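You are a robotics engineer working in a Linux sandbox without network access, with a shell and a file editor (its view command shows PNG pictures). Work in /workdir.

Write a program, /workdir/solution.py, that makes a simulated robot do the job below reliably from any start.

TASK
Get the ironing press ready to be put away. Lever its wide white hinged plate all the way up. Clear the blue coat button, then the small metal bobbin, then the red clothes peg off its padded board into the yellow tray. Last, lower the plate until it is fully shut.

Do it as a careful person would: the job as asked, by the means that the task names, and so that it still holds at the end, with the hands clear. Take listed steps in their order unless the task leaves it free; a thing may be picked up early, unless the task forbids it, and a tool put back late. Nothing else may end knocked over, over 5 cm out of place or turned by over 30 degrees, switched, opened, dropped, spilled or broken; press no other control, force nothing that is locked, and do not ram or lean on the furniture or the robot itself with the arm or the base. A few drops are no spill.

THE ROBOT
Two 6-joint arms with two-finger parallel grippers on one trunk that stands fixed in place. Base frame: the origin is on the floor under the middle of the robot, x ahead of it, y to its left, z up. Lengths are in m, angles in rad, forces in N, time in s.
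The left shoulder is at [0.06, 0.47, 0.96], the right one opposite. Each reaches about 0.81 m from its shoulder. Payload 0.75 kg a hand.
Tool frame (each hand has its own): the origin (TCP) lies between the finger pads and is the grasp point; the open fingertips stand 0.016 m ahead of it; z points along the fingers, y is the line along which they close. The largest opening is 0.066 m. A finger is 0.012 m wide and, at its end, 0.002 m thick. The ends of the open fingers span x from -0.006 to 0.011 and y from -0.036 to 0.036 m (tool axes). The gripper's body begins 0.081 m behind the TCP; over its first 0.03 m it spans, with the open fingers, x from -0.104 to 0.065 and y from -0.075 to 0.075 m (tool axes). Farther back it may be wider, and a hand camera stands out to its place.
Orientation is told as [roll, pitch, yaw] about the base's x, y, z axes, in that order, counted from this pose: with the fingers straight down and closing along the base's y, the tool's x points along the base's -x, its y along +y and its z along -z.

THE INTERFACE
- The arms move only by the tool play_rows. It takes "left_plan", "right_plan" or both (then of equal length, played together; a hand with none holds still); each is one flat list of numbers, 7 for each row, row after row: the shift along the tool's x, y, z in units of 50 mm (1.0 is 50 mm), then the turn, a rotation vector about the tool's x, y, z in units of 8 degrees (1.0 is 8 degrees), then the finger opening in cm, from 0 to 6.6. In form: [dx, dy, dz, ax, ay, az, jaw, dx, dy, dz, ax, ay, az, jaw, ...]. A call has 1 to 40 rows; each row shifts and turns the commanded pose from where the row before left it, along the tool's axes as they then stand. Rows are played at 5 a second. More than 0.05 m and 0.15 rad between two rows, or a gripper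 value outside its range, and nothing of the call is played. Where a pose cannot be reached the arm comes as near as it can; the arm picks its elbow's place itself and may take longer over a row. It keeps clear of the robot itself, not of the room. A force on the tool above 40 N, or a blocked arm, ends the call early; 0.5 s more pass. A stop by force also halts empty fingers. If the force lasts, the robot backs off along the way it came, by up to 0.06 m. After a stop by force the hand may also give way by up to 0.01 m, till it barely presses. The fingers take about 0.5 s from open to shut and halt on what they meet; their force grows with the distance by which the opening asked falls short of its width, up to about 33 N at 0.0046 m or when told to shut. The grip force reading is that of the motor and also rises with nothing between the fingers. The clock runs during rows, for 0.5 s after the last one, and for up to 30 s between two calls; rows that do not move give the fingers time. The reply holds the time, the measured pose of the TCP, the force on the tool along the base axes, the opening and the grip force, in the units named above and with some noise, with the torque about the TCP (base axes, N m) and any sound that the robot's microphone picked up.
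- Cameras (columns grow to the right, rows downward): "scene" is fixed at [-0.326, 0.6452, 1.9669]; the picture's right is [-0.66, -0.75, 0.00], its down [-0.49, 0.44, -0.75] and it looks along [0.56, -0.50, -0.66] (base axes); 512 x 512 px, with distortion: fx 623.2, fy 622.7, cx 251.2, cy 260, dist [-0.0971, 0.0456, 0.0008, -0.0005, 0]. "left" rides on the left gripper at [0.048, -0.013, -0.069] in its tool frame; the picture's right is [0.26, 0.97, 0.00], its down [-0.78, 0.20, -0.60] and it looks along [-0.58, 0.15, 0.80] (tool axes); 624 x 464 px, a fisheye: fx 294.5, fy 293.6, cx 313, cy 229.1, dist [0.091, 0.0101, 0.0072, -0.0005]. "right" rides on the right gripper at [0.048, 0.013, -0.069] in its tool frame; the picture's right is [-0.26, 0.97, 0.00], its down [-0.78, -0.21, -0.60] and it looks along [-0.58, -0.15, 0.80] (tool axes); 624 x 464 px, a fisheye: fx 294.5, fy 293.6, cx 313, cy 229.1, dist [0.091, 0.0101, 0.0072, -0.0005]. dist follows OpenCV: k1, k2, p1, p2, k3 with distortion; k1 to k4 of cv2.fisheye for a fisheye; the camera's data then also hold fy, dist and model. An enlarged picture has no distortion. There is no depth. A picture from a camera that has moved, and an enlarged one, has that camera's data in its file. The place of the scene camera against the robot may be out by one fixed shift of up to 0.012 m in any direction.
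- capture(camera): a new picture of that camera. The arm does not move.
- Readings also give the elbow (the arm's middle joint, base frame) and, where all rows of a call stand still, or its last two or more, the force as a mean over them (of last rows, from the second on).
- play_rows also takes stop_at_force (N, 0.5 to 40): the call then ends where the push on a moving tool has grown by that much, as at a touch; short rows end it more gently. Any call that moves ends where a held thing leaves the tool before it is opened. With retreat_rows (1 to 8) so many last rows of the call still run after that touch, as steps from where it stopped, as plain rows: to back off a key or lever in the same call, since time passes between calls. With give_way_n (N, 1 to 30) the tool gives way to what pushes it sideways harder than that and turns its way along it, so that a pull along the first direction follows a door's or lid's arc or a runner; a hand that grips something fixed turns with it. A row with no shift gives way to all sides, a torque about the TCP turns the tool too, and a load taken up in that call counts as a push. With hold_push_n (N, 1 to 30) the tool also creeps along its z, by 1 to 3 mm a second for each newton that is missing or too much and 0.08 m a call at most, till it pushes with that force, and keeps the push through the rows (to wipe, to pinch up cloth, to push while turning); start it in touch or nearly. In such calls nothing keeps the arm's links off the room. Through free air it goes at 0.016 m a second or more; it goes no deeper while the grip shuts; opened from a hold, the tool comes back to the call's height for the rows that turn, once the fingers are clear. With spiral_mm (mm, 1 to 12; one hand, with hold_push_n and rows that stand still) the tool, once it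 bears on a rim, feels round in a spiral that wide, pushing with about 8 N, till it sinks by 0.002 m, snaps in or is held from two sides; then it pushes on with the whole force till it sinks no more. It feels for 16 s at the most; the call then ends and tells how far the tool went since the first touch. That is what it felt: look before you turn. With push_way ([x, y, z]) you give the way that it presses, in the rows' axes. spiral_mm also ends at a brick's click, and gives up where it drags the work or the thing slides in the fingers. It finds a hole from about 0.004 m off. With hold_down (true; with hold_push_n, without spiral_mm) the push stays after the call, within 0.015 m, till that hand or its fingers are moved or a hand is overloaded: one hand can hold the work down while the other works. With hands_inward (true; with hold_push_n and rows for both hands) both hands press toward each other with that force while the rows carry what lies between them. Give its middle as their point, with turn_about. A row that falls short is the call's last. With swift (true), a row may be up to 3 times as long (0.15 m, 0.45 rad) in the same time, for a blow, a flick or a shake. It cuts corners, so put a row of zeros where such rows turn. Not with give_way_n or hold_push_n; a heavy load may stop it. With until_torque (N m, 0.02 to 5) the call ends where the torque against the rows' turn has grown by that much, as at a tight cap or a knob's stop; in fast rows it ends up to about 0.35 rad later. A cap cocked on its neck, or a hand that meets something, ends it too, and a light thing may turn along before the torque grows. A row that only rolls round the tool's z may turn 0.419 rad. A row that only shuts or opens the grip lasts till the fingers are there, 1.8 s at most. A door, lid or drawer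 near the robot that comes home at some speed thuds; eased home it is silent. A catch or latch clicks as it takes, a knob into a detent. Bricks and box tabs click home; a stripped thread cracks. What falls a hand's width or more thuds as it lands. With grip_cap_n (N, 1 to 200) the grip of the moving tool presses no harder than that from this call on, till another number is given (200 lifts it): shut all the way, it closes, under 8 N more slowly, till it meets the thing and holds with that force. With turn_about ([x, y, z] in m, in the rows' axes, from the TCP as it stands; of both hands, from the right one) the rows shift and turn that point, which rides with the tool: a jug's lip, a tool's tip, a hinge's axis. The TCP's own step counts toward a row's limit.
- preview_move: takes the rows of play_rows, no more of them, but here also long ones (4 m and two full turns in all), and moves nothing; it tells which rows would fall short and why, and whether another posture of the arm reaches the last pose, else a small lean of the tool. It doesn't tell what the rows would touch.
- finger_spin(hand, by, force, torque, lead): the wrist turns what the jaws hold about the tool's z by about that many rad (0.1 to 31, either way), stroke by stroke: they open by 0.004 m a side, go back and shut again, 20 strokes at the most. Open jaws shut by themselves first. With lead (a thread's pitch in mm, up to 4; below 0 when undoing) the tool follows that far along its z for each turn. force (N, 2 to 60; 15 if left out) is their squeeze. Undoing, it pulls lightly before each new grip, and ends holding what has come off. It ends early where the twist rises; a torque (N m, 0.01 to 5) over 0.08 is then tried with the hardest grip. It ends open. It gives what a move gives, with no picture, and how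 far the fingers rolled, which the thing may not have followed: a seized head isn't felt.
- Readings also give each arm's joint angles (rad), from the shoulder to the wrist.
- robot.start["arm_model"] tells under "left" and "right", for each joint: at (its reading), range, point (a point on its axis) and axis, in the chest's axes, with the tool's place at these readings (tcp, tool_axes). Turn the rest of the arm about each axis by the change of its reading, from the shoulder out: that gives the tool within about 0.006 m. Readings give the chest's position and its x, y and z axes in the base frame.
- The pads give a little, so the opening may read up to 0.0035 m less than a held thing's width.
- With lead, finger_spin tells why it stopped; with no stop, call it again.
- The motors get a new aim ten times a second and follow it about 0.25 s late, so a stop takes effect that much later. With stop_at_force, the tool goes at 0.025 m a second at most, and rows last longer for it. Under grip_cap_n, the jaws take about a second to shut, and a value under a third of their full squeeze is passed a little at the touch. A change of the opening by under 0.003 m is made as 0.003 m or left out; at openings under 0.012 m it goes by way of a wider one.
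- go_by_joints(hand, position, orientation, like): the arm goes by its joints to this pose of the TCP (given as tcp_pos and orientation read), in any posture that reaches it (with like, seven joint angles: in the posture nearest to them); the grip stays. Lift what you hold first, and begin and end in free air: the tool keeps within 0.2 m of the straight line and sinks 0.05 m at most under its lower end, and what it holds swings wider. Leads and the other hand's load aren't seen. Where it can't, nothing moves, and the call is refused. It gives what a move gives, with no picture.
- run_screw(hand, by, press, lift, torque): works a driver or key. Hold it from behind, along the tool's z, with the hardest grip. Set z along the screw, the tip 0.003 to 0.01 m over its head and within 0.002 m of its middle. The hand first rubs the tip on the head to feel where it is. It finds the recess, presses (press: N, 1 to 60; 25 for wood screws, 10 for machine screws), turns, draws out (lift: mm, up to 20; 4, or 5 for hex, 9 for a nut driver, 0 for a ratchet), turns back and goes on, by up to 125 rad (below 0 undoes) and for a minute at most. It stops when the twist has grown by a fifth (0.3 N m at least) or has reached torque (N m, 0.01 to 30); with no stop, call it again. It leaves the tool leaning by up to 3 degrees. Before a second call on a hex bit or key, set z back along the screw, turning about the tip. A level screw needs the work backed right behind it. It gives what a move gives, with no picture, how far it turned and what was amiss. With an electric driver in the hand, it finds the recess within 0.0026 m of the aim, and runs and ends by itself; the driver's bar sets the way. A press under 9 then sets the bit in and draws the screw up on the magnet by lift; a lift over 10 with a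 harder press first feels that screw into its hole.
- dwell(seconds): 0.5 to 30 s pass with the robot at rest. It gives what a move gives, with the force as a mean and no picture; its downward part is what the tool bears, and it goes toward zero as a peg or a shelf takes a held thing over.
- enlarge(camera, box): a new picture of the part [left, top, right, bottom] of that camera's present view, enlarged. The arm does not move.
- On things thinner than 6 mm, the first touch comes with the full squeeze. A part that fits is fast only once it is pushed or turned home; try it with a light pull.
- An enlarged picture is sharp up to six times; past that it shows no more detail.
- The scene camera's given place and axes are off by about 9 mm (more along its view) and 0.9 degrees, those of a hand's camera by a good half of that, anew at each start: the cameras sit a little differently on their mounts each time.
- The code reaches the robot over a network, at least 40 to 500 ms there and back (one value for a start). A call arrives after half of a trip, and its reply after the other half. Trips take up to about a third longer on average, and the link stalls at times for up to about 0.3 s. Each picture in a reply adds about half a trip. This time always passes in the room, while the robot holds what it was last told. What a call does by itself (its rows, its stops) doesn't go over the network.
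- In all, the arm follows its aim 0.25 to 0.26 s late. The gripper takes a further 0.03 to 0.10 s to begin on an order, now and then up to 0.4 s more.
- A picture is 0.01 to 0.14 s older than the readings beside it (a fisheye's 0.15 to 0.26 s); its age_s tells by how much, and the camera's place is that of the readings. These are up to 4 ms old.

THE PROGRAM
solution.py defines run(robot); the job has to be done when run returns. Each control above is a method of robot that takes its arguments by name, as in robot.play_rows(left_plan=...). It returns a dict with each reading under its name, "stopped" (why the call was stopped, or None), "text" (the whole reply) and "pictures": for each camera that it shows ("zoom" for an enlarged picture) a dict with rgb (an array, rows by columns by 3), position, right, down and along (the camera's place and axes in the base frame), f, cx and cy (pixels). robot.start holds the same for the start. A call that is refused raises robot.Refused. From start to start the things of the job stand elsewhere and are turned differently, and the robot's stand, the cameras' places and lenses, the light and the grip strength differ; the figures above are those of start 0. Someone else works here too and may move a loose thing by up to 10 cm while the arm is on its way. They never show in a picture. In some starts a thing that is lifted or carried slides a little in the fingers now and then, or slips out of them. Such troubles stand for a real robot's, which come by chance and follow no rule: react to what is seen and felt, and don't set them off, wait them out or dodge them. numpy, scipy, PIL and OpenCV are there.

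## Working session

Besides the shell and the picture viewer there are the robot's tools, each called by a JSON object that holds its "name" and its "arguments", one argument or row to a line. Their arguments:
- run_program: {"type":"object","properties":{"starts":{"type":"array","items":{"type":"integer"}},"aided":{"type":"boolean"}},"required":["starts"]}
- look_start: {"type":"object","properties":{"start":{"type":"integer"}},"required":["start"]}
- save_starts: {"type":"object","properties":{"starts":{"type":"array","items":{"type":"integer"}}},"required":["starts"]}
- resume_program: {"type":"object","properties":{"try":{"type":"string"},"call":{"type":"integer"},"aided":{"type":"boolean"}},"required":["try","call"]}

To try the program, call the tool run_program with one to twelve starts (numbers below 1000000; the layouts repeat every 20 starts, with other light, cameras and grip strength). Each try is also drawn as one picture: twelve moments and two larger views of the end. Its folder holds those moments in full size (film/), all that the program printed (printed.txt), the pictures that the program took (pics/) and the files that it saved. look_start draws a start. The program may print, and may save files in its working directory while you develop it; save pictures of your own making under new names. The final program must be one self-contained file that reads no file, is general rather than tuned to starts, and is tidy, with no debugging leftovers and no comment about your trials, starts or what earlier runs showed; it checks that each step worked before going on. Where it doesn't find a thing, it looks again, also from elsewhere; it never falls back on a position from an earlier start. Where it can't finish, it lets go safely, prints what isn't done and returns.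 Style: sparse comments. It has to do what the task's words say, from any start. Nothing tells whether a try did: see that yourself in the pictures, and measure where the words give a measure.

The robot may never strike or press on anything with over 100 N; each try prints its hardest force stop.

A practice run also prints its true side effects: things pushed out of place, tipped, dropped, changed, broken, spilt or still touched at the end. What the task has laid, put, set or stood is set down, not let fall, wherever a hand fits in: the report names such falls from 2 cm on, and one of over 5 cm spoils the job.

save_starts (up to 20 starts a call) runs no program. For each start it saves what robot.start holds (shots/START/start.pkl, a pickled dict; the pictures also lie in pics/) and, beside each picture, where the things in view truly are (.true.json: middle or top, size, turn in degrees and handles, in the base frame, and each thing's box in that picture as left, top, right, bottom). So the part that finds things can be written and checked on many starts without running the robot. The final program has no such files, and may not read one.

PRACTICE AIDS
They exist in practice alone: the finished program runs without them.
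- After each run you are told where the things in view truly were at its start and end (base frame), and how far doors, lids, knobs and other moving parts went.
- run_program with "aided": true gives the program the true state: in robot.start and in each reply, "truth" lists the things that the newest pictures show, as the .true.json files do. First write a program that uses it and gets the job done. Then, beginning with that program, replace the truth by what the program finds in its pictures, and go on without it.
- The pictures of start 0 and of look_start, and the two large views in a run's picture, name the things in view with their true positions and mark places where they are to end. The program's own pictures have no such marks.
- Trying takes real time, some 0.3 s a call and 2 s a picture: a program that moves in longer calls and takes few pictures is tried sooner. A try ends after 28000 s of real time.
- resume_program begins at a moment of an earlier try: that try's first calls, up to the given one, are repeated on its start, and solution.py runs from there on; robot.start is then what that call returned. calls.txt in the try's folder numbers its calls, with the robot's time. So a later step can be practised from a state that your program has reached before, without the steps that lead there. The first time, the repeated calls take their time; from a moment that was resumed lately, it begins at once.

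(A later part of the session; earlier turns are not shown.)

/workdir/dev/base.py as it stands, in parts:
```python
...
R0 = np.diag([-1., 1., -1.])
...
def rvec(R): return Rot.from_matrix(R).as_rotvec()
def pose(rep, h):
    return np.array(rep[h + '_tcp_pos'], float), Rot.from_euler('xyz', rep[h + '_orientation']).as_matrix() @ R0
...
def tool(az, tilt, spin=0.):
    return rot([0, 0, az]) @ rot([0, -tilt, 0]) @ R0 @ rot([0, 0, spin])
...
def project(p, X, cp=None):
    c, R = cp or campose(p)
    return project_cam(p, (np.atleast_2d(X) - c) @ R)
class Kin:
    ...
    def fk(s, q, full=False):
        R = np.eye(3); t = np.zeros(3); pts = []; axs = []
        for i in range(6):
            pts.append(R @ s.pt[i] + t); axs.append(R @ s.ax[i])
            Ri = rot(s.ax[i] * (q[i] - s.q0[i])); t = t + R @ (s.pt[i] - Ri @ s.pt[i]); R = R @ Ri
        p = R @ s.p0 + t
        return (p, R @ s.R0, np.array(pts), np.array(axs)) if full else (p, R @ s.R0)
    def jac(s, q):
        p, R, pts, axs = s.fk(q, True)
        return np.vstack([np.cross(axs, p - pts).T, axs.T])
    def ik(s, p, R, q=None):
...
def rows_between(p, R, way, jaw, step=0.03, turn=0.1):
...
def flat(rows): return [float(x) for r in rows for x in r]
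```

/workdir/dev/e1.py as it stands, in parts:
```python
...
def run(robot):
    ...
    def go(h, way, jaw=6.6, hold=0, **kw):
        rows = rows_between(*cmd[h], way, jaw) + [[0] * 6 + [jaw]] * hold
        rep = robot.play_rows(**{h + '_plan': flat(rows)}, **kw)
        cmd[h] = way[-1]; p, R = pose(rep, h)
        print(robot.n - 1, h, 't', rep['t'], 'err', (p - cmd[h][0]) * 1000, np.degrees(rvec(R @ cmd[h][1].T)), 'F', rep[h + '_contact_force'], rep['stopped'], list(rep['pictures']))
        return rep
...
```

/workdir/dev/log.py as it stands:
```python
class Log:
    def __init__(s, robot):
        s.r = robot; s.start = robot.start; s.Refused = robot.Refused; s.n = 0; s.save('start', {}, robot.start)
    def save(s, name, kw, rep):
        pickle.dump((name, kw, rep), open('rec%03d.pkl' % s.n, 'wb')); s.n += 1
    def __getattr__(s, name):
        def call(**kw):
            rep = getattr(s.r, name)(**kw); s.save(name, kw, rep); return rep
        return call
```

```bash
cd /workdir && cat > dev/e2.py <<'EOF'
np.set_printoptions(precision=1, suppress=True, linewidth=200)
D = np.radians
def hp(piv, th, dy, al, psi, back=0., sg=-1):
    a = D(th - 5); p = np.array(piv) + [-.366 * np.cos(a), dy, .366 * np.sin(a)]
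    al = D(al); c = np.array([np.sin(al), 0, np.cos(al)]); r = np.array([np.cos(al), 0, -np.sin(al)])
    z = np.cos(D(psi)) * r + np.sin(D(psi)) * np.array([0, 1, 0]); y = sg * c
    return p - back * z, np.array([np.cross(y, z), y, z]).T
def run(robot):
    robot = Log(robot); rep = robot.start
    T = {t['name']: t for t in rep['truth']}
    piv = np.array(T['ironing press plate']['pivot'])
    cmd = {h: pose(rep, h) for h in ('left', 'right')}; jaws = {'left': 6.6, 'right': 6.6}
    def go(h, way, jaw=None, hold=1, step=.03, **kw):
        if jaw is not None: jaws[h] = jaw
        jaw = jaws[h]
        rows = rows_between(*cmd[h], way, jaw, step) + [[0] * 6 + [jaw]] * hold
        rep = robot.play_rows(**{h + '_plan': flat(rows)}, **kw)
        cmd[h] = way[-1]; p, R = pose(rep, h)
        ang = [t['now'] for t in rep['truth'] if t['name'] == 'ironing press plate']
        print(robot.n - 1, h, 't', rep['t'], 'err', (p - cmd[h][0]) * 1000, np.degrees(rvec(R @ cmd[h][1].T)), 'F', rep[h + '_contact_force'], 'w', rep[h + '_width'], rep[h + '_gripper_force'], rep['stopped'], ang,
              [l for l in rep['text'].split('\n') if not l.startswith(('left_', 'right_', 'chest', 't:')) and 'joints allow' not in l])
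        pickle.dump(cmd, open('cmd%03d.pkl' % (robot.n - 1), 'wb'))
        if rep['stopped'] or 'out of reach' in rep['text']: cmd[h] = p, R
        return rep
    def shot(h):
        robot.capture(camera=h); print('  pic', robot.n - 1, h)
    al = lambda th: 20 + th / 6
    shot('left'); shot('right')
    go('right', [(np.array([0.25, -0.30, 1.15]), tool(D(35), D(20)))]); shot('right')
    go('right', [(np.array([0.25, -0.2, 1.2]), tool(D(35), D(30)))]); shot('right')
    go('right', [hp(piv, 25, -.04, al(25), 28, .12)]); shot('right')
    go('right', [hp(piv, 25, -.04, al(25), 28, .05)]); shot('right')
    go('right', [hp(piv, 25, -.04, al(25), 28, .0)], step=.01); shot('right')
    go('right', [cmd['right']], jaw=0, hold=5, grip_cap_n=10); shot('right')
    for a, b in ((25, 35), (35, 45), (45, 55), (55, 60), (60, 63)):
        go('right', [hp(piv, th, -.04, al(th), 28) for th in np.linspace(a, b, 6)[1:]])
    shot('right')
    go('right', [cmd['right']], jaw=5, hold=3)
    go('right', [hp(piv, 60, -.04, al(60), 28, .06)]); shot('right')
    go('right', [(np.array([0.3, -0.25, 1.2]), tool(D(35), D(30)))]); shot('right')
    go('right', [(np.array([0.36, -0.2, 1.02]), tool(D(35), D(10)))]); shot('right')
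    go('left', [(np.array([0.30, 0.30, 1.1]), tool(D(-35), D(0)))]); shot('left')
    go('left', [(np.array([0.36, 0.2, 1.0]), tool(D(-40), D(10)))]); shot('left')
    for name, tl in (('coat button', 35), ('empty bobbin', 20), ('clothes peg', 5)):
        c = np.array(T[name]['centre']); az = np.arctan2(c[1] - .47, c[0] - .06); R = tool(az, D(tl))
        for up in (.09, .04, .015):
            go('left', [(c - .016 * R[:, 2] + [0, 0, up], R)]); shot('left')
        go('left', [(c - .016 * R[:, 2] + [0, 0, .07], R)])
    c = np.array(T['battery tray']['centre']); az = np.arctan2(c[1] - .47, c[0] - .06); R = tool(az, D(10))
    go('left', [(c + [0, 0, .15], R)]); shot('left')
    go('left', [(c + [0, 0, .06], R)]); shot('left')
    go('left', [(np.array([0.30, 0.35, 1.1]), tool(D(-35), D(0)))]); shot('left')
    go('right', [(np.array([0.3, -0.25, 1.2]), tool(D(35), D(30))), hp(piv, 60, -.04, al(60), 28, .08)])
    go('right', [hp(piv, 60, -.04, al(60), 28, .0)], step=.01)
    go('right', [cmd['right']], jaw=0, hold=5, grip_cap_n=10)
    for a, b in ((60, 45), (45, 30), (30, 15), (15, 7)):
        go('right', [hp(piv, th, -.04, al(th), 28) for th in np.linspace(a, b, 6)[1:]])
    shot('right'); shot('left')
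EOF
cat dev/base.py dev/log.py dev/e2.py > solution.py
```

```text
(no output)
```

{"name": "run_program", "arguments": {
  "starts": [0],
  "aided": true
}}

```text
start 0: the program ran to its end; ended at 90 s after 67 calls; force stops 13, the hardest at 44 N; side effects: press plate is still touched; picture: runs/003_start0/film.png
truly, at the start (base frame, m): ironing press plate middle [0.59, 0.01, 0.998], turned to 25.0 degrees (shut 0.0, open 60.0); coat button middle [0.52, 0.03, 0.887], turned 90.0 degrees; battery tray middle [0.368, 0.245, 0.811], turned 89.0 degrees; empty bobbin middle [0.51, 0.11, 0.891], turned 90.0 degrees; clothes peg middle [0.495, 0.2, 0.89], turned 90.0 degrees; sewing machine stitch dial middle [0.548, 0.58, 1.0], turned to 0.0 degrees (shut 0.0, open 180.0); sewing machine handwheel middle [0.62, 0.518, 1.02], turned to 0.0 degrees (shut 0.0, open 360.0); red thread spool middle [0.64, 0.58, 1.106], turned 90.0 degrees; sewing machine run switch middle [0.547, 0.58, 0.905], turned to -0.0 degrees (shut 0.0, open 50.0); bobbin winder spindle middle [0.63, 0.7, 1.083], turned to 0.0 degrees (shut 0.0, open 360.0)
truly, at the end (base frame, m): ironing press plate middle [0.584, 0.01, 0.937], turned to 5.1 degrees (shut 0.0, open 60.0); battery tray middle [0.368, 0.245, 0.811], turned 89.0 degrees; ironing press heating shoe middle [0.576, 0.01, 0.908], turned to 0.3 degrees (shut -2.0, open 2.0); ironing press heat dial middle [0.477, 0.14, 0.834], turned to 0.0 degrees (shut 0.0, open 180.0); ironing press middle [0.62, 0.01, 0.875], turned -90.0 degrees; right sewing drawer middle [0.506, 0.05, 0.684], slid to 0.0 (shut 0.0, open 0.32); sewing machine stitch dial middle [0.548, 0.58, 1.0], turned to 0.0 degrees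 (shut 0.0, open 180.0); sewing machine handwheel middle [0.62, 0.518, 1.02], turned to 0.0 degrees (shut 0.0, open 360.0); sewing machine run switch middle [0.547, 0.58, 0.905], turned to -0.0 degrees (shut 0.0, open 50.0)
truly, parts that move: ironing press plate turns from 0 (shut) to 60 (open) degrees: 25 at the start, 5.1 to 49.6 on the way, 5.1 at the end; sewing machine stitch dial turns from 0 (shut) to 180 (open) degrees: 0 at the start, 0 to 0 on the way, 0 at the end; sewing machine handwheel turns from 0 (shut) to 360 (open) degrees: 0 at the start, 0 to 0 on the way, 0 at the end; sewing machine run switch turns from 0 (shut) to 50 (open) degrees: -0 at the start, -0 to -0 on the way, -0 at the end; bobbin winder spindle turns from 0 (shut) to 360 (open) degrees: 0 at the start, 0 to 0 on the way, 0 at the end; ironing press heating shoe turns from -2 (shut) to 2 (open) degrees: 0.7 at the start, -2.2 to 1.2 on the way, 0.3 at the end; right sewing drawer slides from 0 (shut) to 320 (open) mm: 0 at the start, 0 to 0 on the way, 0 at the end; ironing press heat dial turns from 0 (shut) to 180 (open) degrees: 0 at the start, 0 to 0 on the way, 0 at the end
 -26.3 -38.7] [ 2.3  4.8 -8.7] F [-20.4, -7.6, -24.6] w 0.0659 0.1 None [49.5] ['stops so far: 12, the hardest at 44 N']
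  pic 47 left
48 left t 59.2 err [-11.  -13.3 -10.9] [ 0.5  1.6 -4.3] F [9.6, -17.7, 0.5] w 0.0659 0.0 None [49.5] ['stops so far: 12, the hardest at 44 N']
  pic 49 left
50 left t 60.6 err [-2.4 -5.   1.7] [-0.2  0.2 -1.6] F [6.9, -8.8, 4.0] w 0.0659 0.1 None [49.5] ['stops so far: 12, the hardest at 44 N']
  pic 51 left
52 left t 62.2 err [-14.3   2.1 -40.3] [ 2.   4.5 -1.3] F [2.1, -2.8, 3.0] w 0.0659 0.0 stopped in row 3 (left hand): the force on the tool passed its limit at 40 N (the readings are from after the stop); the commanded pose is now the measured one [49.6] ['stops so far: 13, the hardest at 44 N', 'stopped in row 3 (left hand): the force on the tool passed its limit at 40 N (the readings are from after the stop); the commanded pose is now the measured one']
53 left t 64.1 err [ 2.2  0.4 -6.2] [0.3 0.2 0.1] F [13.7, -9.4, 2.4] w 0.0659 0.1 None [49.6] ['stops so far: 13, the hardest at 44 N']
  pic 54 left
55 left t 66.2 err [ 4.4 -0.7  5.8] [-0.6 -1.2 -0. ] F [3.1, -1.4, 7.9] w 0.0659 0.0 None [49.6] ['stops so far: 13, the hardest at 44 N']
  pic 56 left
57 left t 69.2 err [-1.7 -0.7 -7.5] [-0.1  0.  -0.2] F [-0.2, -1.0, -10.2] w 0.0659 0.1 None [49.6] ['stops so far: 13, the hardest at 44 N']
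  pic 58 left
59 right t 74.5 err [-11.7  -9.2  17.1] [ 1.4 -1.  -0.4] F [-14.0, -15.0, -15.8] w 0.05 0.1 None [49.6] ['stops so far: 13, the hardest at 44 N']
60 right t 76.9 err [-20.5 -14.9  26.4] [ 1.6 -1.2 -0.2] F [-8.8, -9.3, -8.6] w 0.05 0.1 None [49.6] ['right hand out of reach, approached as far as the arm can: row 8 (row 8: the arm is stretched; short by 0.005 m and 0.0 rad)', 'stops so far: 13, the hardest at 44 N']
61 right t 81.6 err [ 1.3 -1.  -0.2] [-0.1 -0.  -0.1] F [-3.4, -3.5, -1.0] w 0.0 0.0 None [49.6] ['stops so far: 13, the hardest at 44 N']
62 right t 83.7 err [  8.1   1.1 -14.4] [-1.3  0.6 -0.2] F [14.2, 17.0, 8.9] w 0.0 0.1 None [38.5] ['stops so far: 13, the hardest at 44 N']
63 right t 85.6 err [  6.3   1.1 -11.5] [-1.3  0.4 -0.6] F [10.2, 15.5, 1.6] w 0.0 0.1 None [24.7] ['stops so far: 13, the hardest at 44 N']
64 right t 87.5 err [ 5.1 -0.3  6.6] [ 0.6 -0.3  0. ] F [1.5, 0.3, 6.8] w 0.0 0.0 None [13.1] ['stops so far: 13, the hardest at 44 N']
65 right t 89.4 err [5.5 0.1 7. ] [ 0.6 -0.4 -0.3] F [3.1, 2.1, 7.1] w 0.0 0.1 None [5.2] ['stops so far: 13, the hardest at 44 N']
  pic 66 right
  pic 67 left
```

```bash
cd /workdir/runs/003_start0; grep -v '^  pic' printed.txt | head -28 | sed -e 's/(the readings are from after the stop)//g; s/\[.stops so far.*//' | cut -c1-250
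```

```text
3 right t 3.0 err [ 0.5  2.6 -1.7] [-0.8  0.5  0.2] F [7.0, 4.2, 8.4] w 0.0659 0.0 None [25.0] []
5 right t 5.0 err [-2.2 -0.8 -4.1] [-0.8  0.2  0.2] F [-2.7, -9.4, -10.0] w 0.0659 0.1 None [25.0] []
7 right t 9.2 err [-1.8  1.6  2.3] [-0.3 -0.2  0. ] F [-1.8, 2.0, 6.1] w 0.0659 0.0 None [25.0] []
9 right t 11.1 err [-1.5 -2.7 -4.3] [-0.8 -0.1 -0. ] F [-7.2, -11.8, -1.0] w 0.0659 0.1 None [25.0] []
11 right t 13.4 err [-2.4 -2.1 -4.1] [-0.9 -0.  -0. ] F [-8.0, -12.1, -1.2] w 0.0659 0.0 None [25.0] []
13 right t 19.1 err [-0.8 -0.7 -2.6] [-0.7 -0.3 -0.1] F [-4.8, -5.2, 1.5] w 0.0159 8.2 None [24.6] []
15 right t 21.3 err [-10.3   5.3 -27.5] [-2.7  2.4  0.6] F [-22.7, -25.8, -17.6] w 0.0159 8.6 None [30.3] []
16 right t 23.4 err [-11.9   9.2 -25.3] [-2.5  2.2  0.8] F [-1.4, -2.1, 0.2] w 0.0146 7.5 stopped in row 6 (right hand): the force on the tool passed its limit at 40 N ; the commanded pose is now the measured one [40.4] 
17 right t 24.6 err [-52.3   9.1 -63.4] [-2.2  0.9  1. ] F [9.8, 11.2, 11.4] w 0.0146 9.9 stopped in row 3 (right hand): the force on the tool passed its limit at 40 N ; the commanded pose is now the measured one [41.7] 
18 right t 25.8 err [-70.7  11.1 -76.1] [-2.1  2.   1.1] F [8.9, 11.9, 11.1] w 0.0143 8.8 stopped in row 3 (right hand): the force on the tool passed its limit at 40 N ; the commanded pose is now the measured one [43.2] 
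19 right t 27.0 err [-81.9  13.5 -83.8] [-2.3  2.8  1.3] F [11.4, 14.3, 12.3] w 0.014 7.5 stopped in row 3 (right hand): the force on the tool passed its limit at 40 N ; the commanded pose is now the measured one [44.0] 
21 right t 29.8 err [-0.5 -0.2 -0.4] [-0.1  0.2 -0.1] F [-5.2, -7.9, -7.4] w 0.05 0.0 None [43.9] 
22 right t 31.3 err [-12.2  33.6 -88.6] [-3.8  5.8  1.5] F [13.6, 16.1, 11.2] w 0.05 0.0 stopped in row 4 (right hand): the force on the tool passed its limit at 40 N ; the commanded pose is now the measured one [45.5] 
24 right t 35.3 err [-3.  -0.5  3.3] [ 1.2 -1.3  0.4] F [6.6, 8.2, 7.6] w 0.05 0.1 None [44.5] 
26 right t 37.9 err [-4.7 -2.   9.5] [ 1.4 -1.1 -0.2] F [-8.9, -7.7, -3.3] w 0.05 0.0 None [44.5] 
28 left t 40.5 err [-1.5  2.   2.1] [-0.1 -0.6  0.2] F [1.0, 1.5, 5.1] w 0.0659 0.1 None [44.5] 
30 left t 42.9 err [ 0.5  2.1 -0.1] [ 0.7 -0.1  0.2] F [-4.9, 5.2, 0.9] w 0.0659 0.1 None [44.5] 
32 left t 45.0 err [-83.1  85.2   3. ] [9.7 9.6 1.1] F [7.0, -10.2, 3.7] w 0.0659 0.0 stopped in row 6 (left hand): the force on the tool passed its limit at 40 N ; the commanded pose is now the measured one [44.6] 
34 left t 46.5 err [-77.3  70.7  53.6] [7.4 7.8 0.5] F [3.7, -5.8, 2.1] w 0.0659 0.1 stopped in row 3 (left hand): the force on the tool passed its limit at 40 N ; the commanded pose is now the measured one [44.7] 
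36 left t 48.0 err [-69.7  49.1  72.3] [ 5.9  4.8 -1.9] F [9.3, -12.6, 2.4] w 0.0659 0.0 stopped in row 3 (left hand): the force on the tool passed its limit at 44 N ; the commanded pose is now the measured one [44.9] 
38 left t 49.5 err [-64.   40.2  17. ] [ 5.1  4.  -2.4] F [10.3, -12.5, 1.9] w 0.0659 0.1 stopped in row 3 (left hand): the force on the tool passed its limit at 40 N ; the commanded pose is now the measured one [46.4] 
39 left t 50.7 err [-55.8 -30.3  -6.9] [-2.7 -4.1 -7.4] F [11.5, -10.6, 4.6] w 0.0659 0.1 stopped in row 3 (left hand): the force on the tool passed its limit at 40 N ; the commanded pose is now the measured one [49.0] 
41 left t 52.7 err [-21.3 -16.9   6. ] [ 0.4 -0.3 -5.3] F [5.7, -4.6, 3.2] w 0.0659 0.0 stopped in row 4 (left hand): the force on the tool passed its limit at 40 N ; the commanded pose is now the measured one [49.2] 
43 left t 54.3 err [-4.8 -8.2  9.3] [-0.5 -0.8 -2. ] F [-0.9, -4.3, 6.4] w 0.0659 0.0 None [49.2] 
45 left t 55.9 err [-11.8  -2.9 -41.8] [ 1.7  2.4 -1.9] F [9.5, -8.0, 4.0] w 0.0659 0.1 stopped in row 3 (left hand): the force on the tool passed its limit at 40 N ; the commanded pose is now the measured one [49.5] 
46 left t 57.6 err [-25.6 -26.3 -38.7] [ 2.3  4.8 -8.7] F [-20.4, -7.6, -24.6] w 0.0659 0.1 None [49.5] 
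48 left t 59.2 err [-11.  -13.3 -10.9] [ 0.5  1.6 -4.3] F [9.6, -17.7, 0.5] w 0.0659 0.0 None [49.5] 
50 left t 60.6 err [-2.4 -5.   1.7] [-0.2  0.2 -1.6] F [6.9, -8.8, 4.0] w 0.0659 0.1 None [49.5] 
```

```bash
cd /workdir; cat > dev/mont.py <<'EOF'
import sys, pickle, numpy as np, cv2, glob
run=glob.glob('runs/%s*'%sys.argv[1])[0]; ids=[int(a) for a in sys.argv[2].split(',')]
cols=int(sys.argv[3]) if len(sys.argv)>3 else 3; w=int(sys.argv[4]) if len(sys.argv)>4 else 468
ims=[]
for i in ids:
    n,kw,r=pickle.load(open(f'{run}/rec{i:03d}.pkl','rb'))
    for c,p in r['pictures'].items():
        im=np.zeros((w*464//624,w,3),np.uint8); s=min(w/p['rgb'].shape[1],im.shape[0]/p['rgb'].shape[0])
        a=cv2.resize(p['rgb'],None,fx=s,fy=s,interpolation=cv2.INTER_AREA)[:im.shape[0],:w]; im[:a.shape[0],:a.shape[1]]=a
        cv2.putText(im,f'{i} {c}',(5,18),0,0.6,(255,255,0),2); ims.append(im)
while len(ims)%cols: ims.append(np.zeros_like(ims[0]))
cv2.imwrite('pics/v.png',np.vstack([np.hstack(ims[i:i+cols]) for i in range(0,len(ims),cols)])[:,:,::-1])
EOF
grep '^  pic' runs/003_start0/printed.txt | awk '{printf $2","}'; python3 dev/mont.py 003 4,6,8,10,12,14
```

```text
1,2,4,6,8,10,12,14,20,23,25,27,29,31,33,35,37,40,42,44,47,49,51,54,56,58,66,67,
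```

View /workdir/pics/v.png

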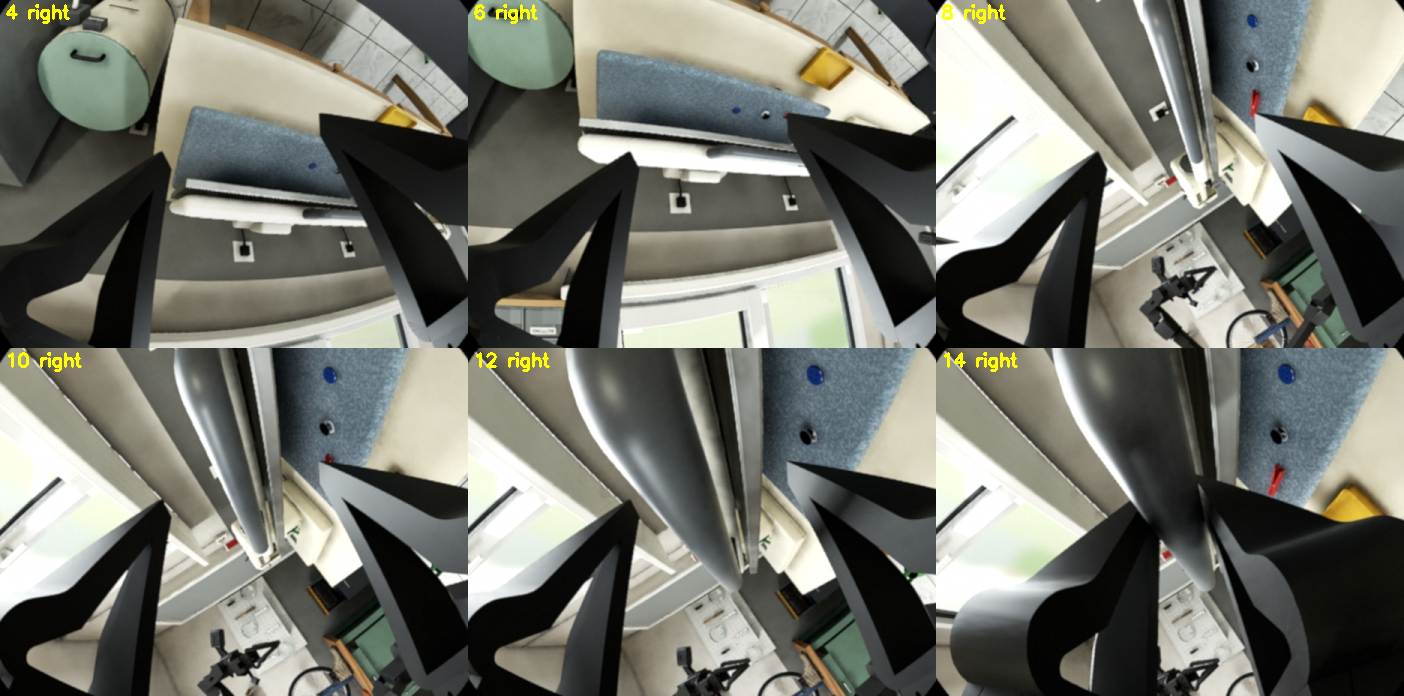

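```bash
cd /workdir; python3 dev/mont.py 003 25,27,29,31,42,49,54,56,67; ls runs/003_start0/film
```

```text
00_0s.png
01_5s.png
02_19s.png
03_25s.png
04_35s.png
05_40s.png
06_53s.png
07_58s.png
08_69s.png
09_75s.png
10_87s.png
11_90s.png
```

View /workdir/pics/v.png

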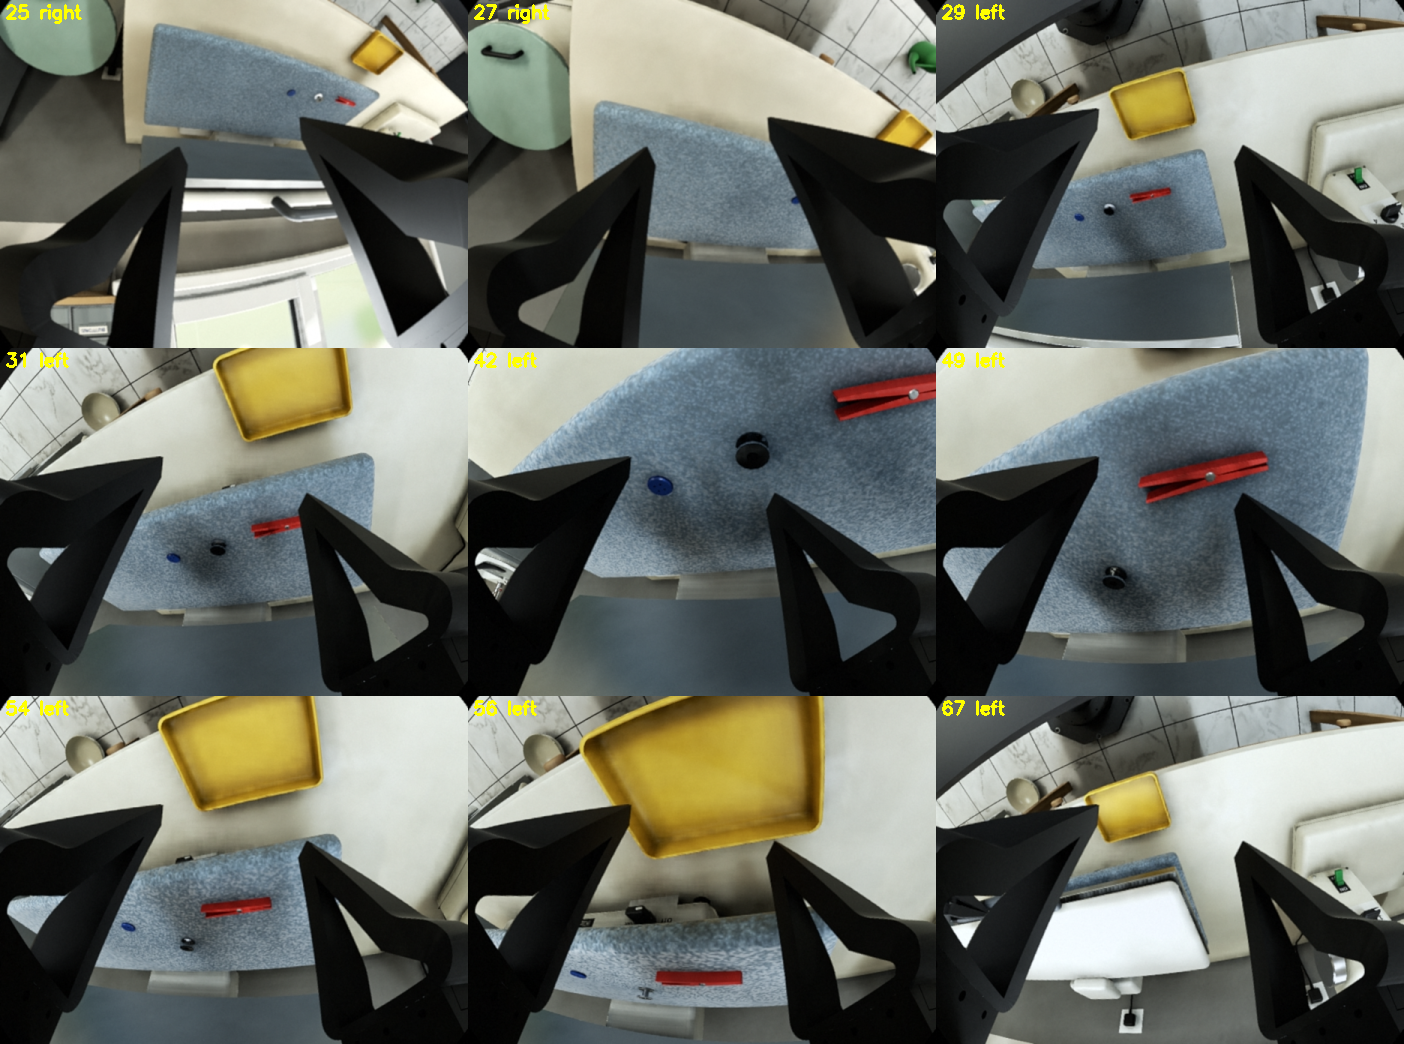

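```bash
cd /workdir; cat > dev/t3.py <<'EOF'
import sys, glob, os; sys.path.insert(0,'dev')
from base import *
np.set_printoptions(precision=2, suppress=True, linewidth=200)
run=glob.glob('runs/%s*'%sys.argv[1])[0]
s=pickle.load(open(run+'/rec000.pkl','rb'))[2]
K={h:Kin(s,h) for h in('left','right')}
A=[];B=[]
for f in sorted(glob.glob(run+'/cmd*.pkl')):
    i=int(f[-7:-4]); cmd=pickle.load(open(f,'rb')); n,kw,r=pickle.load(open(run+'/rec%03d.pkl'%i,'rb'))
    h='left' if 'left_plan' in kw else 'right'
    k=K[h]; q=np.array(r[h+'_joint angles'])[k.idx]; p,R=pose(r,h); pf,Rf=k.fk(q)
    J=k.jac(q); tau=-J.T@np.r_[r[h+'_contact_force'],r[h+'_ft_torque']]
    if r['stopped'] or 'reach' in r['text']: continue
    e=np.r_[cmd[h][0]-p,rvec(cmd[h][1]@R.T)]; dq=np.linalg.solve(J,e)
    print(i,h[0],'q',q,'fk',(pf-p)*1000,'dq',dq*1000,'tau',tau)
    A.append(dq);B.append(tau)
A=np.array(A);B=np.array(B)
print('kp',(A*B).sum(0)/(A*A).sum(0), [round(np.corrcoef(A[:,j],B[:,j])[0,1],2) for j in range(6)])
EOF
python3 dev/t3.py 003
```

```text
3 r q [ 0.78 -0.51  1.79 -0.06  1.54  0.16] fk [-0.1  -0.17 -0.12] dq [-10.5  -16.16   8.52   6.02  -9.68  -5.72] tau [0.35 0.27 3.37 0.32 1.64 0.04]
5 r q [ 1.11 -0.33  1.54 -0.24  1.48  0.46] fk [-0.4  -0.25  0.05] dq [ -8.29   1.83 -12.55   5.46  -4.02  -1.43] tau [ 1.01 -1.34 -4.67 -0.07 -2.97  0.05]
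7 r q [ 1.25 -0.14  1.96 -1.28  0.7   0.14] fk [ 0.24 -0.28  0.21] dq [ -8.    -1.96  10.11  -8.38 -11.29  13.76] tau [-0.85  2.38  2.69  0.57  0.23 -0.07]
9 r q [ 1.13  0.04  1.85 -1.37  0.57  0.21] fk [ 0.15 -0.24 -0.1 ] dq [ -2.33   3.36 -15.61   8.48  -5.05  -2.57] tau [ 1.12  1.17 -2.85 -0.7  -1.7  -0.08]
11 r q [ 1.06  0.18  1.73 -1.4   0.51  0.22] fk [-0.16  0.4  -0.01] dq [ -4.1    3.25 -14.12   3.62  -6.78   2.04] tau [ 1.15  0.84 -3.14 -0.69 -1.65 -0.07]
13 r q [ 1.06  0.18  1.72 -1.41  0.51  0.22] fk [-0.02 -0.28  0.29] dq [-3.15 -1.58 -5.26  6.58 -7.65  1.75] tau [-0.1   1.56 -0.56  0.05 -0.65  0.14]
15 r q [ 1.02  0.21  1.53 -0.94  0.55 -0.28] fk [ 0.21 -0.38 -0.01] dq [-21.63 -21.21 -26.98 -21.34 -15.55  10.02] tau [ -0.85  -4.95 -12.38  -2.1   -4.25   0.14]
21 r q [ 0.91  0.36  1.02 -0.42  0.79 -0.83] fk [0.01 0.02 0.31] dq [-0.95 -0.26  1.3   0.03 -5.48 -1.72] tau [ 0.93 -2.36 -3.62 -0.23 -2.08 -0.01]
24 r q [ 0.81 -0.39  1.57 -0.1   1.41  0.18] fk [-0.13 -0.23 -0.16] dq [ -6.82  23.81 -18.36   2.31  25.05  -1.16] tau [-0.48  0.29  3.88 -0.02  2.97  0.01]
26 r q [ 0.75  0.    1.68 -0.02  1.25  0.14] fk [ 0.59 -0.19  0.83] dq [ -2.62  38.1  -18.02  -3.52  10.2   -5.74] tau [-0.06 -0.87 -4.2  -0.   -2.81 -0.02]
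28 l q [ 0.62 -0.22  1.67 -0.01  1.68  0.01] fk [ 0.33 -0.56  0.32] dq [-0.9  12.76 -5.46  5.15  1.63 -4.17] tau [ 0.54  1.02  1.04  0.43 -0.48 -0.01]
30 l q [ 0.74  0.05  1.72 -0.02  1.2   0.04] fk [ 0.41 -0.38  0.11] dq [-0.79 -1.03  1.61 11.79 -7.65 -6.08] tau [ 0.26  0.17 -2.01  0.16 -1.85  0.01]
43 l q [ 0.69  0.56  1.24  0.    0.98 -0.02] fk [ 0.54  0.58 -0.15] dq [-14.82  12.24   6.84  -5.6   -3.2   23.13] tau [-2.34  3.79  2.91 -0.15  0.9   0.27]
46 l q [ 0.62  0.55  1.12  0.02  1.48 -0.09] fk [-0.03  0.04  0.2 ] dq [-66.   -69.24 -13.21 -15.39 -10.57  87.42] tau [-10.58 -13.16 -10.83  -1.75  -3.16   1.43]
48 l q [ 0.58  0.53  1.23  0.01  1.33 -0.05] fk [ 0.37 -0.02  0.67] dq [-29.32 -22.28   1.52 -11.76  -8.05  47.99] tau [-5.41  0.65  4.63 -0.88  3.5   0.69]
50 l q [ 0.56  0.53  1.27  0.01  1.25 -0.02] fk [ 0.53 -0.5   0.58] dq [-8.23 -1.31  7.89 -7.02 -7.02 21.34] tau [-2.12  2.15  3.76 -0.41  1.88  0.24]
53 l q [ 0.63  0.03  1.9  -0.    1.04  0.  ] fk [ 0.44 -0.31  0.58] dq [  2.81 -15.14  -2.58   3.14  12.19   0.24] tau [ 0.2   0.52  5.3   0.    2.87 -0.05]
55 l q [ 0.63  0.15  2.05 -0.01  0.75  0.  ] fk [-0.09 -0.21  0.04] dq [ 3.69 10.99  4.58  4.43  6.92  1.44] tau [ 0.27  2.86  3.01  0.05  0.5  -0.02]
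57 l q [ 0.47 -0.3   1.78  0.    1.67 -0.15] fk [-0.05 -0.22  0.29] dq [ -3.62   6.66 -31.06  -2.13  25.11  -0.64] tau [-0.2  -2.33 -2.58 -0.27  0.48 -0.06]
59 r q [ 0.85  0.28  0.76 -0.33  1.01 -0.99] fk [0.3  0.19 0.29] dq [ -9.22  50.42 -30.76  17.05   4.39 -20.39] tau [ 0.89 -2.31 -5.68 -0.22 -4.96  0.  ]
61 r q [ 0.81  0.64  0.23 -0.26  1.15 -1.08] fk [ 0.68 -0.04 -0.32] dq [ 2.63 -9.87 18.82 -1.22 -8.73  3.75] tau [ 0.18  1.28  0.5   0.16 -0.23  0.01]
62 r q [ 0.91  0.29  1.19 -0.59  0.65 -0.68] fk [-0.22  0.14 -0.43] dq [ 10.5  -28.18   6.4   -5.59   1.68  13.43] tau [-0.86  0.4   5.09  0.49  3.19  0.01]
63 r q [ 1.02  0.21  1.6  -1.18  0.51 -0.04] fk [ 0.67 -0.42 -0.33] dq [  6.86 -28.61  11.74  -2.01  -5.93   7.42] tau [-0.99 -1.77  3.26  0.5   1.63 -0.01]
64 r q [ 1.09  0.24  1.85 -1.8   0.55  0.67] fk [-0.06 -0.47  0.42] dq [12.28  4.18 12.02  3.75 11.8   3.85] tau [ 0.31  3.55  2.93  0.52 -0.35 -0.05]
65 r q [ 1.1   0.34  1.92 -2.04  0.64  0.95] fk [-0.04 -0.08  0.29] dq [10.04  4.21 13.68 -0.1   4.44  6.3 ] tau [ 0.46  3.59  3.34  0.63 -0.66 -0.01]
kp [132.22  74.62 215.75  42.53  58.57  14.03] [np.float64(0.85), np.float64(0.5), np.float64(0.67), np.float64(0.53), np.float64(0.26), np.float64(0.93)]
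```

```bash
cd /workdir && cat > dev/e3.py <<'EOF'
np.set_printoptions(precision=1, suppress=True, linewidth=200)
D = np.radians
def run(robot):
    rep = robot.start; h = 'left'; K = Kin(rep, h)
    cmd = [np.array([0.3, 0.47, 1.16]), R0]
    cmd = list(pose(rep, h)); out = []
    def go(p, R, hold=0):
        rows = rows_between(*cmd, [(p, R)], 6.6) + [[0] * 6 + [6.6]] * hold
        rep = robot.play_rows(left_plan=flat(rows)); cmd[:] = p, R
        return rep
    p, R = np.array([0.33, 0.30, 1.02]), tool(D(-32), D(20))
    p, R = np.array([0.30, 0.28, 0.98]), tool(D(-38), D(20))
    go(p, R); q0, _ = K.ik(p, R)
    for j in range(6):
        for d in [.06] + list(.06 - .006 * np.arange(1, 9)) + [-.06] + list(-.06 + .006 * np.arange(1, 9)) + [0]:
            q = q0.copy(); q[j] += d
            rep = go(*K.fk(q))
            qm, _ = K.ik(*pose(rep, h), q)
            out.append((j, d, q, qm, rep[h + '_contact_force'], rep[h + '_ft_torque'], rep['t'], rep['stopped']))
    for k in range(3):
        rep = robot.dwell(seconds=5); qm, _ = K.ik(*pose(rep, h), q)
        out.append((9, 0, q, qm, rep[h + '_contact_force'], rep[h + '_ft_torque'], rep['t'], rep['stopped']))
    pickle.dump(out, open('out.pkl', 'wb'))
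EOF
cat dev/base.py dev/e3.py > solution.py
```

```text
(no output)
```

{"name": "run_program", "arguments": {
  "starts": [0]
}}

```text
start 0: the program ran to its end; ended at 123 s after 118 calls; force stops 0; side effects: none; picture: runs/004_start0/film.png
truly, at the start (base frame, m): ironing press plate middle [0.59, 0.01, 0.998], turned to 25.0 degrees (shut 0.0, open 60.0); coat button middle [0.52, 0.03, 0.887], turned 90.0 degrees; battery tray middle [0.368, 0.245, 0.811], turned 89.0 degrees; empty bobbin middle [0.51, 0.11, 0.891], turned 90.0 degrees; clothes peg middle [0.495, 0.2, 0.89], turned 90.0 degrees; sewing machine stitch dial middle [0.548, 0.58, 1.0], turned to 0.0 degrees (shut 0.0, open 180.0); sewing machine handwheel middle [0.62, 0.518, 1.02], turned to 0.0 degrees (shut 0.0, open 360.0); red thread spool middle [0.64, 0.58, 1.106], turned 90.0 degrees; sewing machine run switch middle [0.547, 0.58, 0.905], turned to -0.0 degrees (shut 0.0, open 50.0); bobbin winder spindle middle [0.63, 0.7, 1.083], turned to 0.0 degrees (shut 0.0, open 360.0)
truly, at the end (base frame, m): ironing press plate middle [0.59, 0.01, 0.998], turned to 25.0 degrees (shut 0.0, open 60.0); coat button middle [0.52, 0.03, 0.887], turned 90.0 degrees; battery tray middle [0.368, 0.245, 0.811], turned 89.0 degrees; empty bobbin middle [0.51, 0.11, 0.891], turned 90.0 degrees; clothes peg middle [0.495, 0.2, 0.89], turned 90.0 degrees; ironing press heating shoe middle [0.572, 0.01, 0.973], turned to 0.7 degrees (shut -2.0, open 2.0); sewing machine stitch dial middle [0.548, 0.58, 1.0], turned to 0.0 degrees (shut 0.0, open 180.0); sewing machine run switch middle [0.547, 0.58, 0.905], turned to -0.0 degrees (shut 0.0, open 50.0); sewing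 machine handwheel middle [0.62, 0.518, 1.02], turned to 0.0 degrees (shut 0.0, open 360.0); right sewing drawer middle [0.506, 0.05, 0.684], slid to 0.0 (shut 0.0, open 0.32); ironing press middle [0.62, 0.01, 0.875], turned -90.0 degrees
truly, parts that move: ironing press plate turns from 0 (shut) to 60 (open) degrees: 25 at the start, 25 to 25 on the way, 25 at the end; sewing machine stitch dial turns from 0 (shut) to 180 (open) degrees: 0 at the start, 0 to 0 on the way, 0 at the end; sewing machine handwheel turns from 0 (shut) to 360 (open) degrees: 0 at the start, 0 to 0 on the way, 0 at the end; sewing machine run switch turns from 0 (shut) to 50 (open) degrees: -0 at the start, -0 to -0 on the way, -0 at the end; bobbin winder spindle turns from 0 (shut) to 360 (open) degrees: 0 at the start, 0 to 0 on the way, 0 at the end; ironing press heating shoe turns from -2 (shut) to 2 (open) degrees: 0.7 at the start, 0.7 to 0.7 on the way, 0.7 at the end; right sewing drawer slides from 0 (shut) to 320 (open) mm: 0 at the start, 0 to 0 on the way, 0 at the end
```

```bash
cd /workdir; python3 -c "
import pickle,numpy as np,glob
np.set_printoptions(precision=1,suppress=True,linewidth=220)
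o=pickle.load(open(glob.glob('runs/004*')[0]+'/out.pkl','rb'))
for j in range(6):
    r=[x for x in o if x[0]==j]
    print(j,'dq',np.array([(x[2]-x[3])[j]*1000 for x in r]))
    for k in (0,8,9,17): print('    ',(r[k][2]-r[k][3])*1000,r[k][4],r[k][5],r[k][7])
for x in o[-4:]: print((x[2]-x[3])*1000,x[4:7])
print(o[0][2])
"
```

```text
0 dq [ 7.2 -0.6 -2.8 -5.1 -3.6 -2.5 -4.7 -2.7 -5.  -8.1 -0.2  4.7  1.9  4.5  6.4  4.5  2.5  3.6  1.2]
     [ 7.2  6.9  0.8  6.8 -2.8  0.5] [2.1, -0.2, 7.9] [0.37, 0.28, -0.02] None
     [-5.   3.8 -3.6  4.7  1.7  0.6] [-2.5, 1.9, -1.2] [-0.12, -0.08, -0.03] None
     [-8.1  3.2 -3.5  6.5  2.1 -4.4] [0.9, -1.7, 1.0] [-0.18, -0.16, -0.01] None
     [ 3.6  2.2 -2.1  7.4 -0.2 -1.4] [-3.4, 2.3, -2.9] [-0.22, -0.39, 0.0] None
1 dq [  7.9  -0.2  -6.1 -12.2 -17.3 -22.6 -17.6 -21.5 -16.8 -24.8 -14.4  -8.3  -2.5   3.7   5.8   4.3   4.4   6.9   4.4]
     [-0.3  7.9 -2.3 11.1  0.2 -7.6] [-1.3, 1.3, 4.0] [0.18, 0.31, 0.01] None
     [  0.8 -16.8  -2.2   7.6  -2.1  -2.3] [4.7, -5.0, -0.2] [0.34, 0.29, 0.02] None
     [  0.6 -24.8  -0.5   9.7  -3.9  -1.9] [3.5, -1.3, -4.6] [-0.18, -0.1, 0.02] None
     [-2.4  6.9 -1.  11.   0.9 -5.6] [-0.3, 0.4, 6.0] [0.29, 0.39, 0.02] None
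2 dq [  8.7  -1.5  -6.5  -8.2  -7.5 -12.2  -8.2  -9.5  -8.2  -8.9  -2.5   3.9   8.9   4.7   5.9   7.3   4.7   9.1   9.3]
     [-0.1  3.8  8.7  3.7  0.4  3. ] [1.0, -2.4, 4.8] [0.01, -0.1, 0.01] None
     [ 1.9  2.3 -8.2  3.8 -3.1  2.9] [-8.3, 6.1, -5.5] [-0.12, -0.21, -0.02] None
     [-3.4  0.5 -8.9  9.6 -4.8 -6.4] [-8.5, 6.8, -4.6] [0.01, 0.01, 0.0] None
     [-1.1 -0.7  9.1  9.5 -1.6 -1.5] [3.9, -2.4, 4.3] [-0.18, -0.18, 0.01] None
3 dq [17.6 10.9 11.7  8.1  8.4 12.7  6.4  8.3  8.2 -0.8  9.7  8.6 12.6  8.9 15.4 14.2 14.   8.9 17.4]
     [-2.7  0.7  6.1 17.6 -2.8 -5.6] [3.7, -3.0, 5.4] [0.22, 0.1, 0.0] None
     [-4.7 -0.6  0.9  8.2 -0.3 -8.8] [0.4, -0.4, 0.5] [-0.18, -0.09, 0.04] None
     [-2.  -0.9  1.5 -0.8 -2.2 -2. ] [-0.1, -0.6, -0.3] [-0.14, -0.01, 0.04] None
     [-2.5 -0.2  1.8  8.9 -4.7 -0.4] [-3.4, 1.6, -0.8] [-0.09, -0.19, 0.01] None
4 dq [  8.2   1.6  -4.4  -8.   -3.4  -9.4  -5.8 -11.7  -9.3 -13.   -6.   -0.1   6.3   2.5  -0.8   5.5   7.6   2.4   9.8]
     [-4.1 -1.5  2.1 11.2  8.2 -8.8] [4.8, -2.2, 1.8] [-0.21, -0.4, -0.01] None
     [-2.9 -1.2  1.3 10.6 -9.3 -5.6] [0.8, -1.6, 2.5] [0.33, 0.31, -0.02] None
     [ -0.7  -1.8   0.7   5.7 -13.   -0.9] [0.0, -1.8, 0.7] [0.31, 0.27, -0.03] None
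     [-2.3 -1.7 -0.7  5.9  2.4 -2.3] [0.5, -0.3, -0.6] [-0.27, -0.31, -0.01] None
5 dq [ -5.  -10.9  -3.   -5.3 -10.9  -7.3 -12.7 -19.2 -15.9 -21.9  -5.9  -7.6  -8.1   1.4  -1.4  -0.7   3.2  -4.   -3.6]
     [-3.6 -2.3 -1.6  9.5  3.9 -5. ] [2.9, -1.9, 1.5] [-0.16, -0.01, -0.03] None
     [ -5.6  -1.3  -2.5  11.9  -0.5 -15.9] [0.3, -2.5, 0.8] [0.14, 0.05, -0.02] None
     [ -6.   -1.   -2.7  14.3  -2.7 -21.9] [-1.2, 2.4, -1.7] [-0.2, -0.16, 0.05] None
     [-2.  -0.9 -2.7 11.  -1.5 -4. ] [-0.1, 2.0, 2.5] [0.2, 0.36, 0.02] None
[-1.9 -0.6 -2.2 13.1 -2.4 -3.6] ([2.5, -0.1, 3.3], [0.21, 0.41, 0.01], 105.8)
[-2.  -1.  -1.8 12.3 -2.3 -1.3] ([-0.9, 0.8, -0.3], [0.0, 0.13, -0.05], 111.5)
[-4.2 -1.3 -0.8 15.8 -2.1 -5.4] ([-0.8, 1.4, -0.6], [0.0, 0.05, -0.01], 117.2)
[-4.2 -1.4 -1.  15.8 -1.7 -5.5] ([-0.1, -0.6, 1.7], [0.07, 0.13, 0.0], 122.9)
[ 0.7 -0.4  2.2 -0.   0.9  0. ]
```

```bash
cd /workdir
python3 -c "
import pickle
n,kw,r=pickle.load(open('runs/003_start0/rec066.pkl','rb'))
for t in r['truth']:
    if 'press' in t['name']: print(t)
"; python3 - <<'EOF'
import sys; sys.path.insert(0,'/workdir/dev')
from base import *
import glob
ims=[]
for i in (25,29):
    p=list(pickle.load(open(f'/workdir/runs/003_start0/rec{i:03d}.pkl','rb'))[2]['pictures'].values())[0]
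    # top-down rectification on the board plane with the read pose
    xs=np.arange(0.25,0.80,0.001); ys=np.arange(0.40,-0.40,-0.001)
    Y,X=np.meshgrid(ys,xs[::-1]); P=np.stack([X.ravel(),Y.ravel(),np.full(X.size,.885)],1)
    uv=project(p,P).reshape(*X.shape,2).astype(np.float32)
    ims.append(cv2.remap(p['rgb'],uv[...,0],uv[...,1],cv2.INTER_LINEAR))
cv2.imwrite('/workdir/pics/v.png',np.hstack(ims)[:,:,::-1])
EOF
```

```text
{'name': 'ironing press plate', 'centre': [0.584, 0.01, 0.937], 'handles': [[0.394, 0.01, 0.951]], 'moves': 'turns', 'axis': [0.0, 1.0, 0.0], 'pivot': [0.76, 0.01, 0.95], 'now': 5.2, 'shut_open': [0.0, 60.0]}
{'name': 'ironing press heating shoe', 'centre': [0.576, 0.01, 0.908], 'moves': 'turns', 'axis': [0.0, -1.0, 0.0], 'pivot': [0.576, 0.01, 0.917], 'now': 0.3, 'shut_open': [-2.0, 2.0]}
{'name': 'ironing press heat dial', 'centre': [0.477, 0.14, 0.834], 'handles': [[0.471, 0.14, 0.834]], 'moves': 'turns', 'axis': [1.0, 0.0, 0.0], 'pivot': [0.49, 0.14, 0.834], 'now': 0.0, 'shut_open': [0.0, 180.0]}
{'name': 'ironing press', 'centre': [0.62, 0.01, 0.875], 'size': [0.6, 0.36, 0.15], 'yaw': -90.0, 'tilt': 0, 'foot_top_z': [0.8, 0.95]}
```

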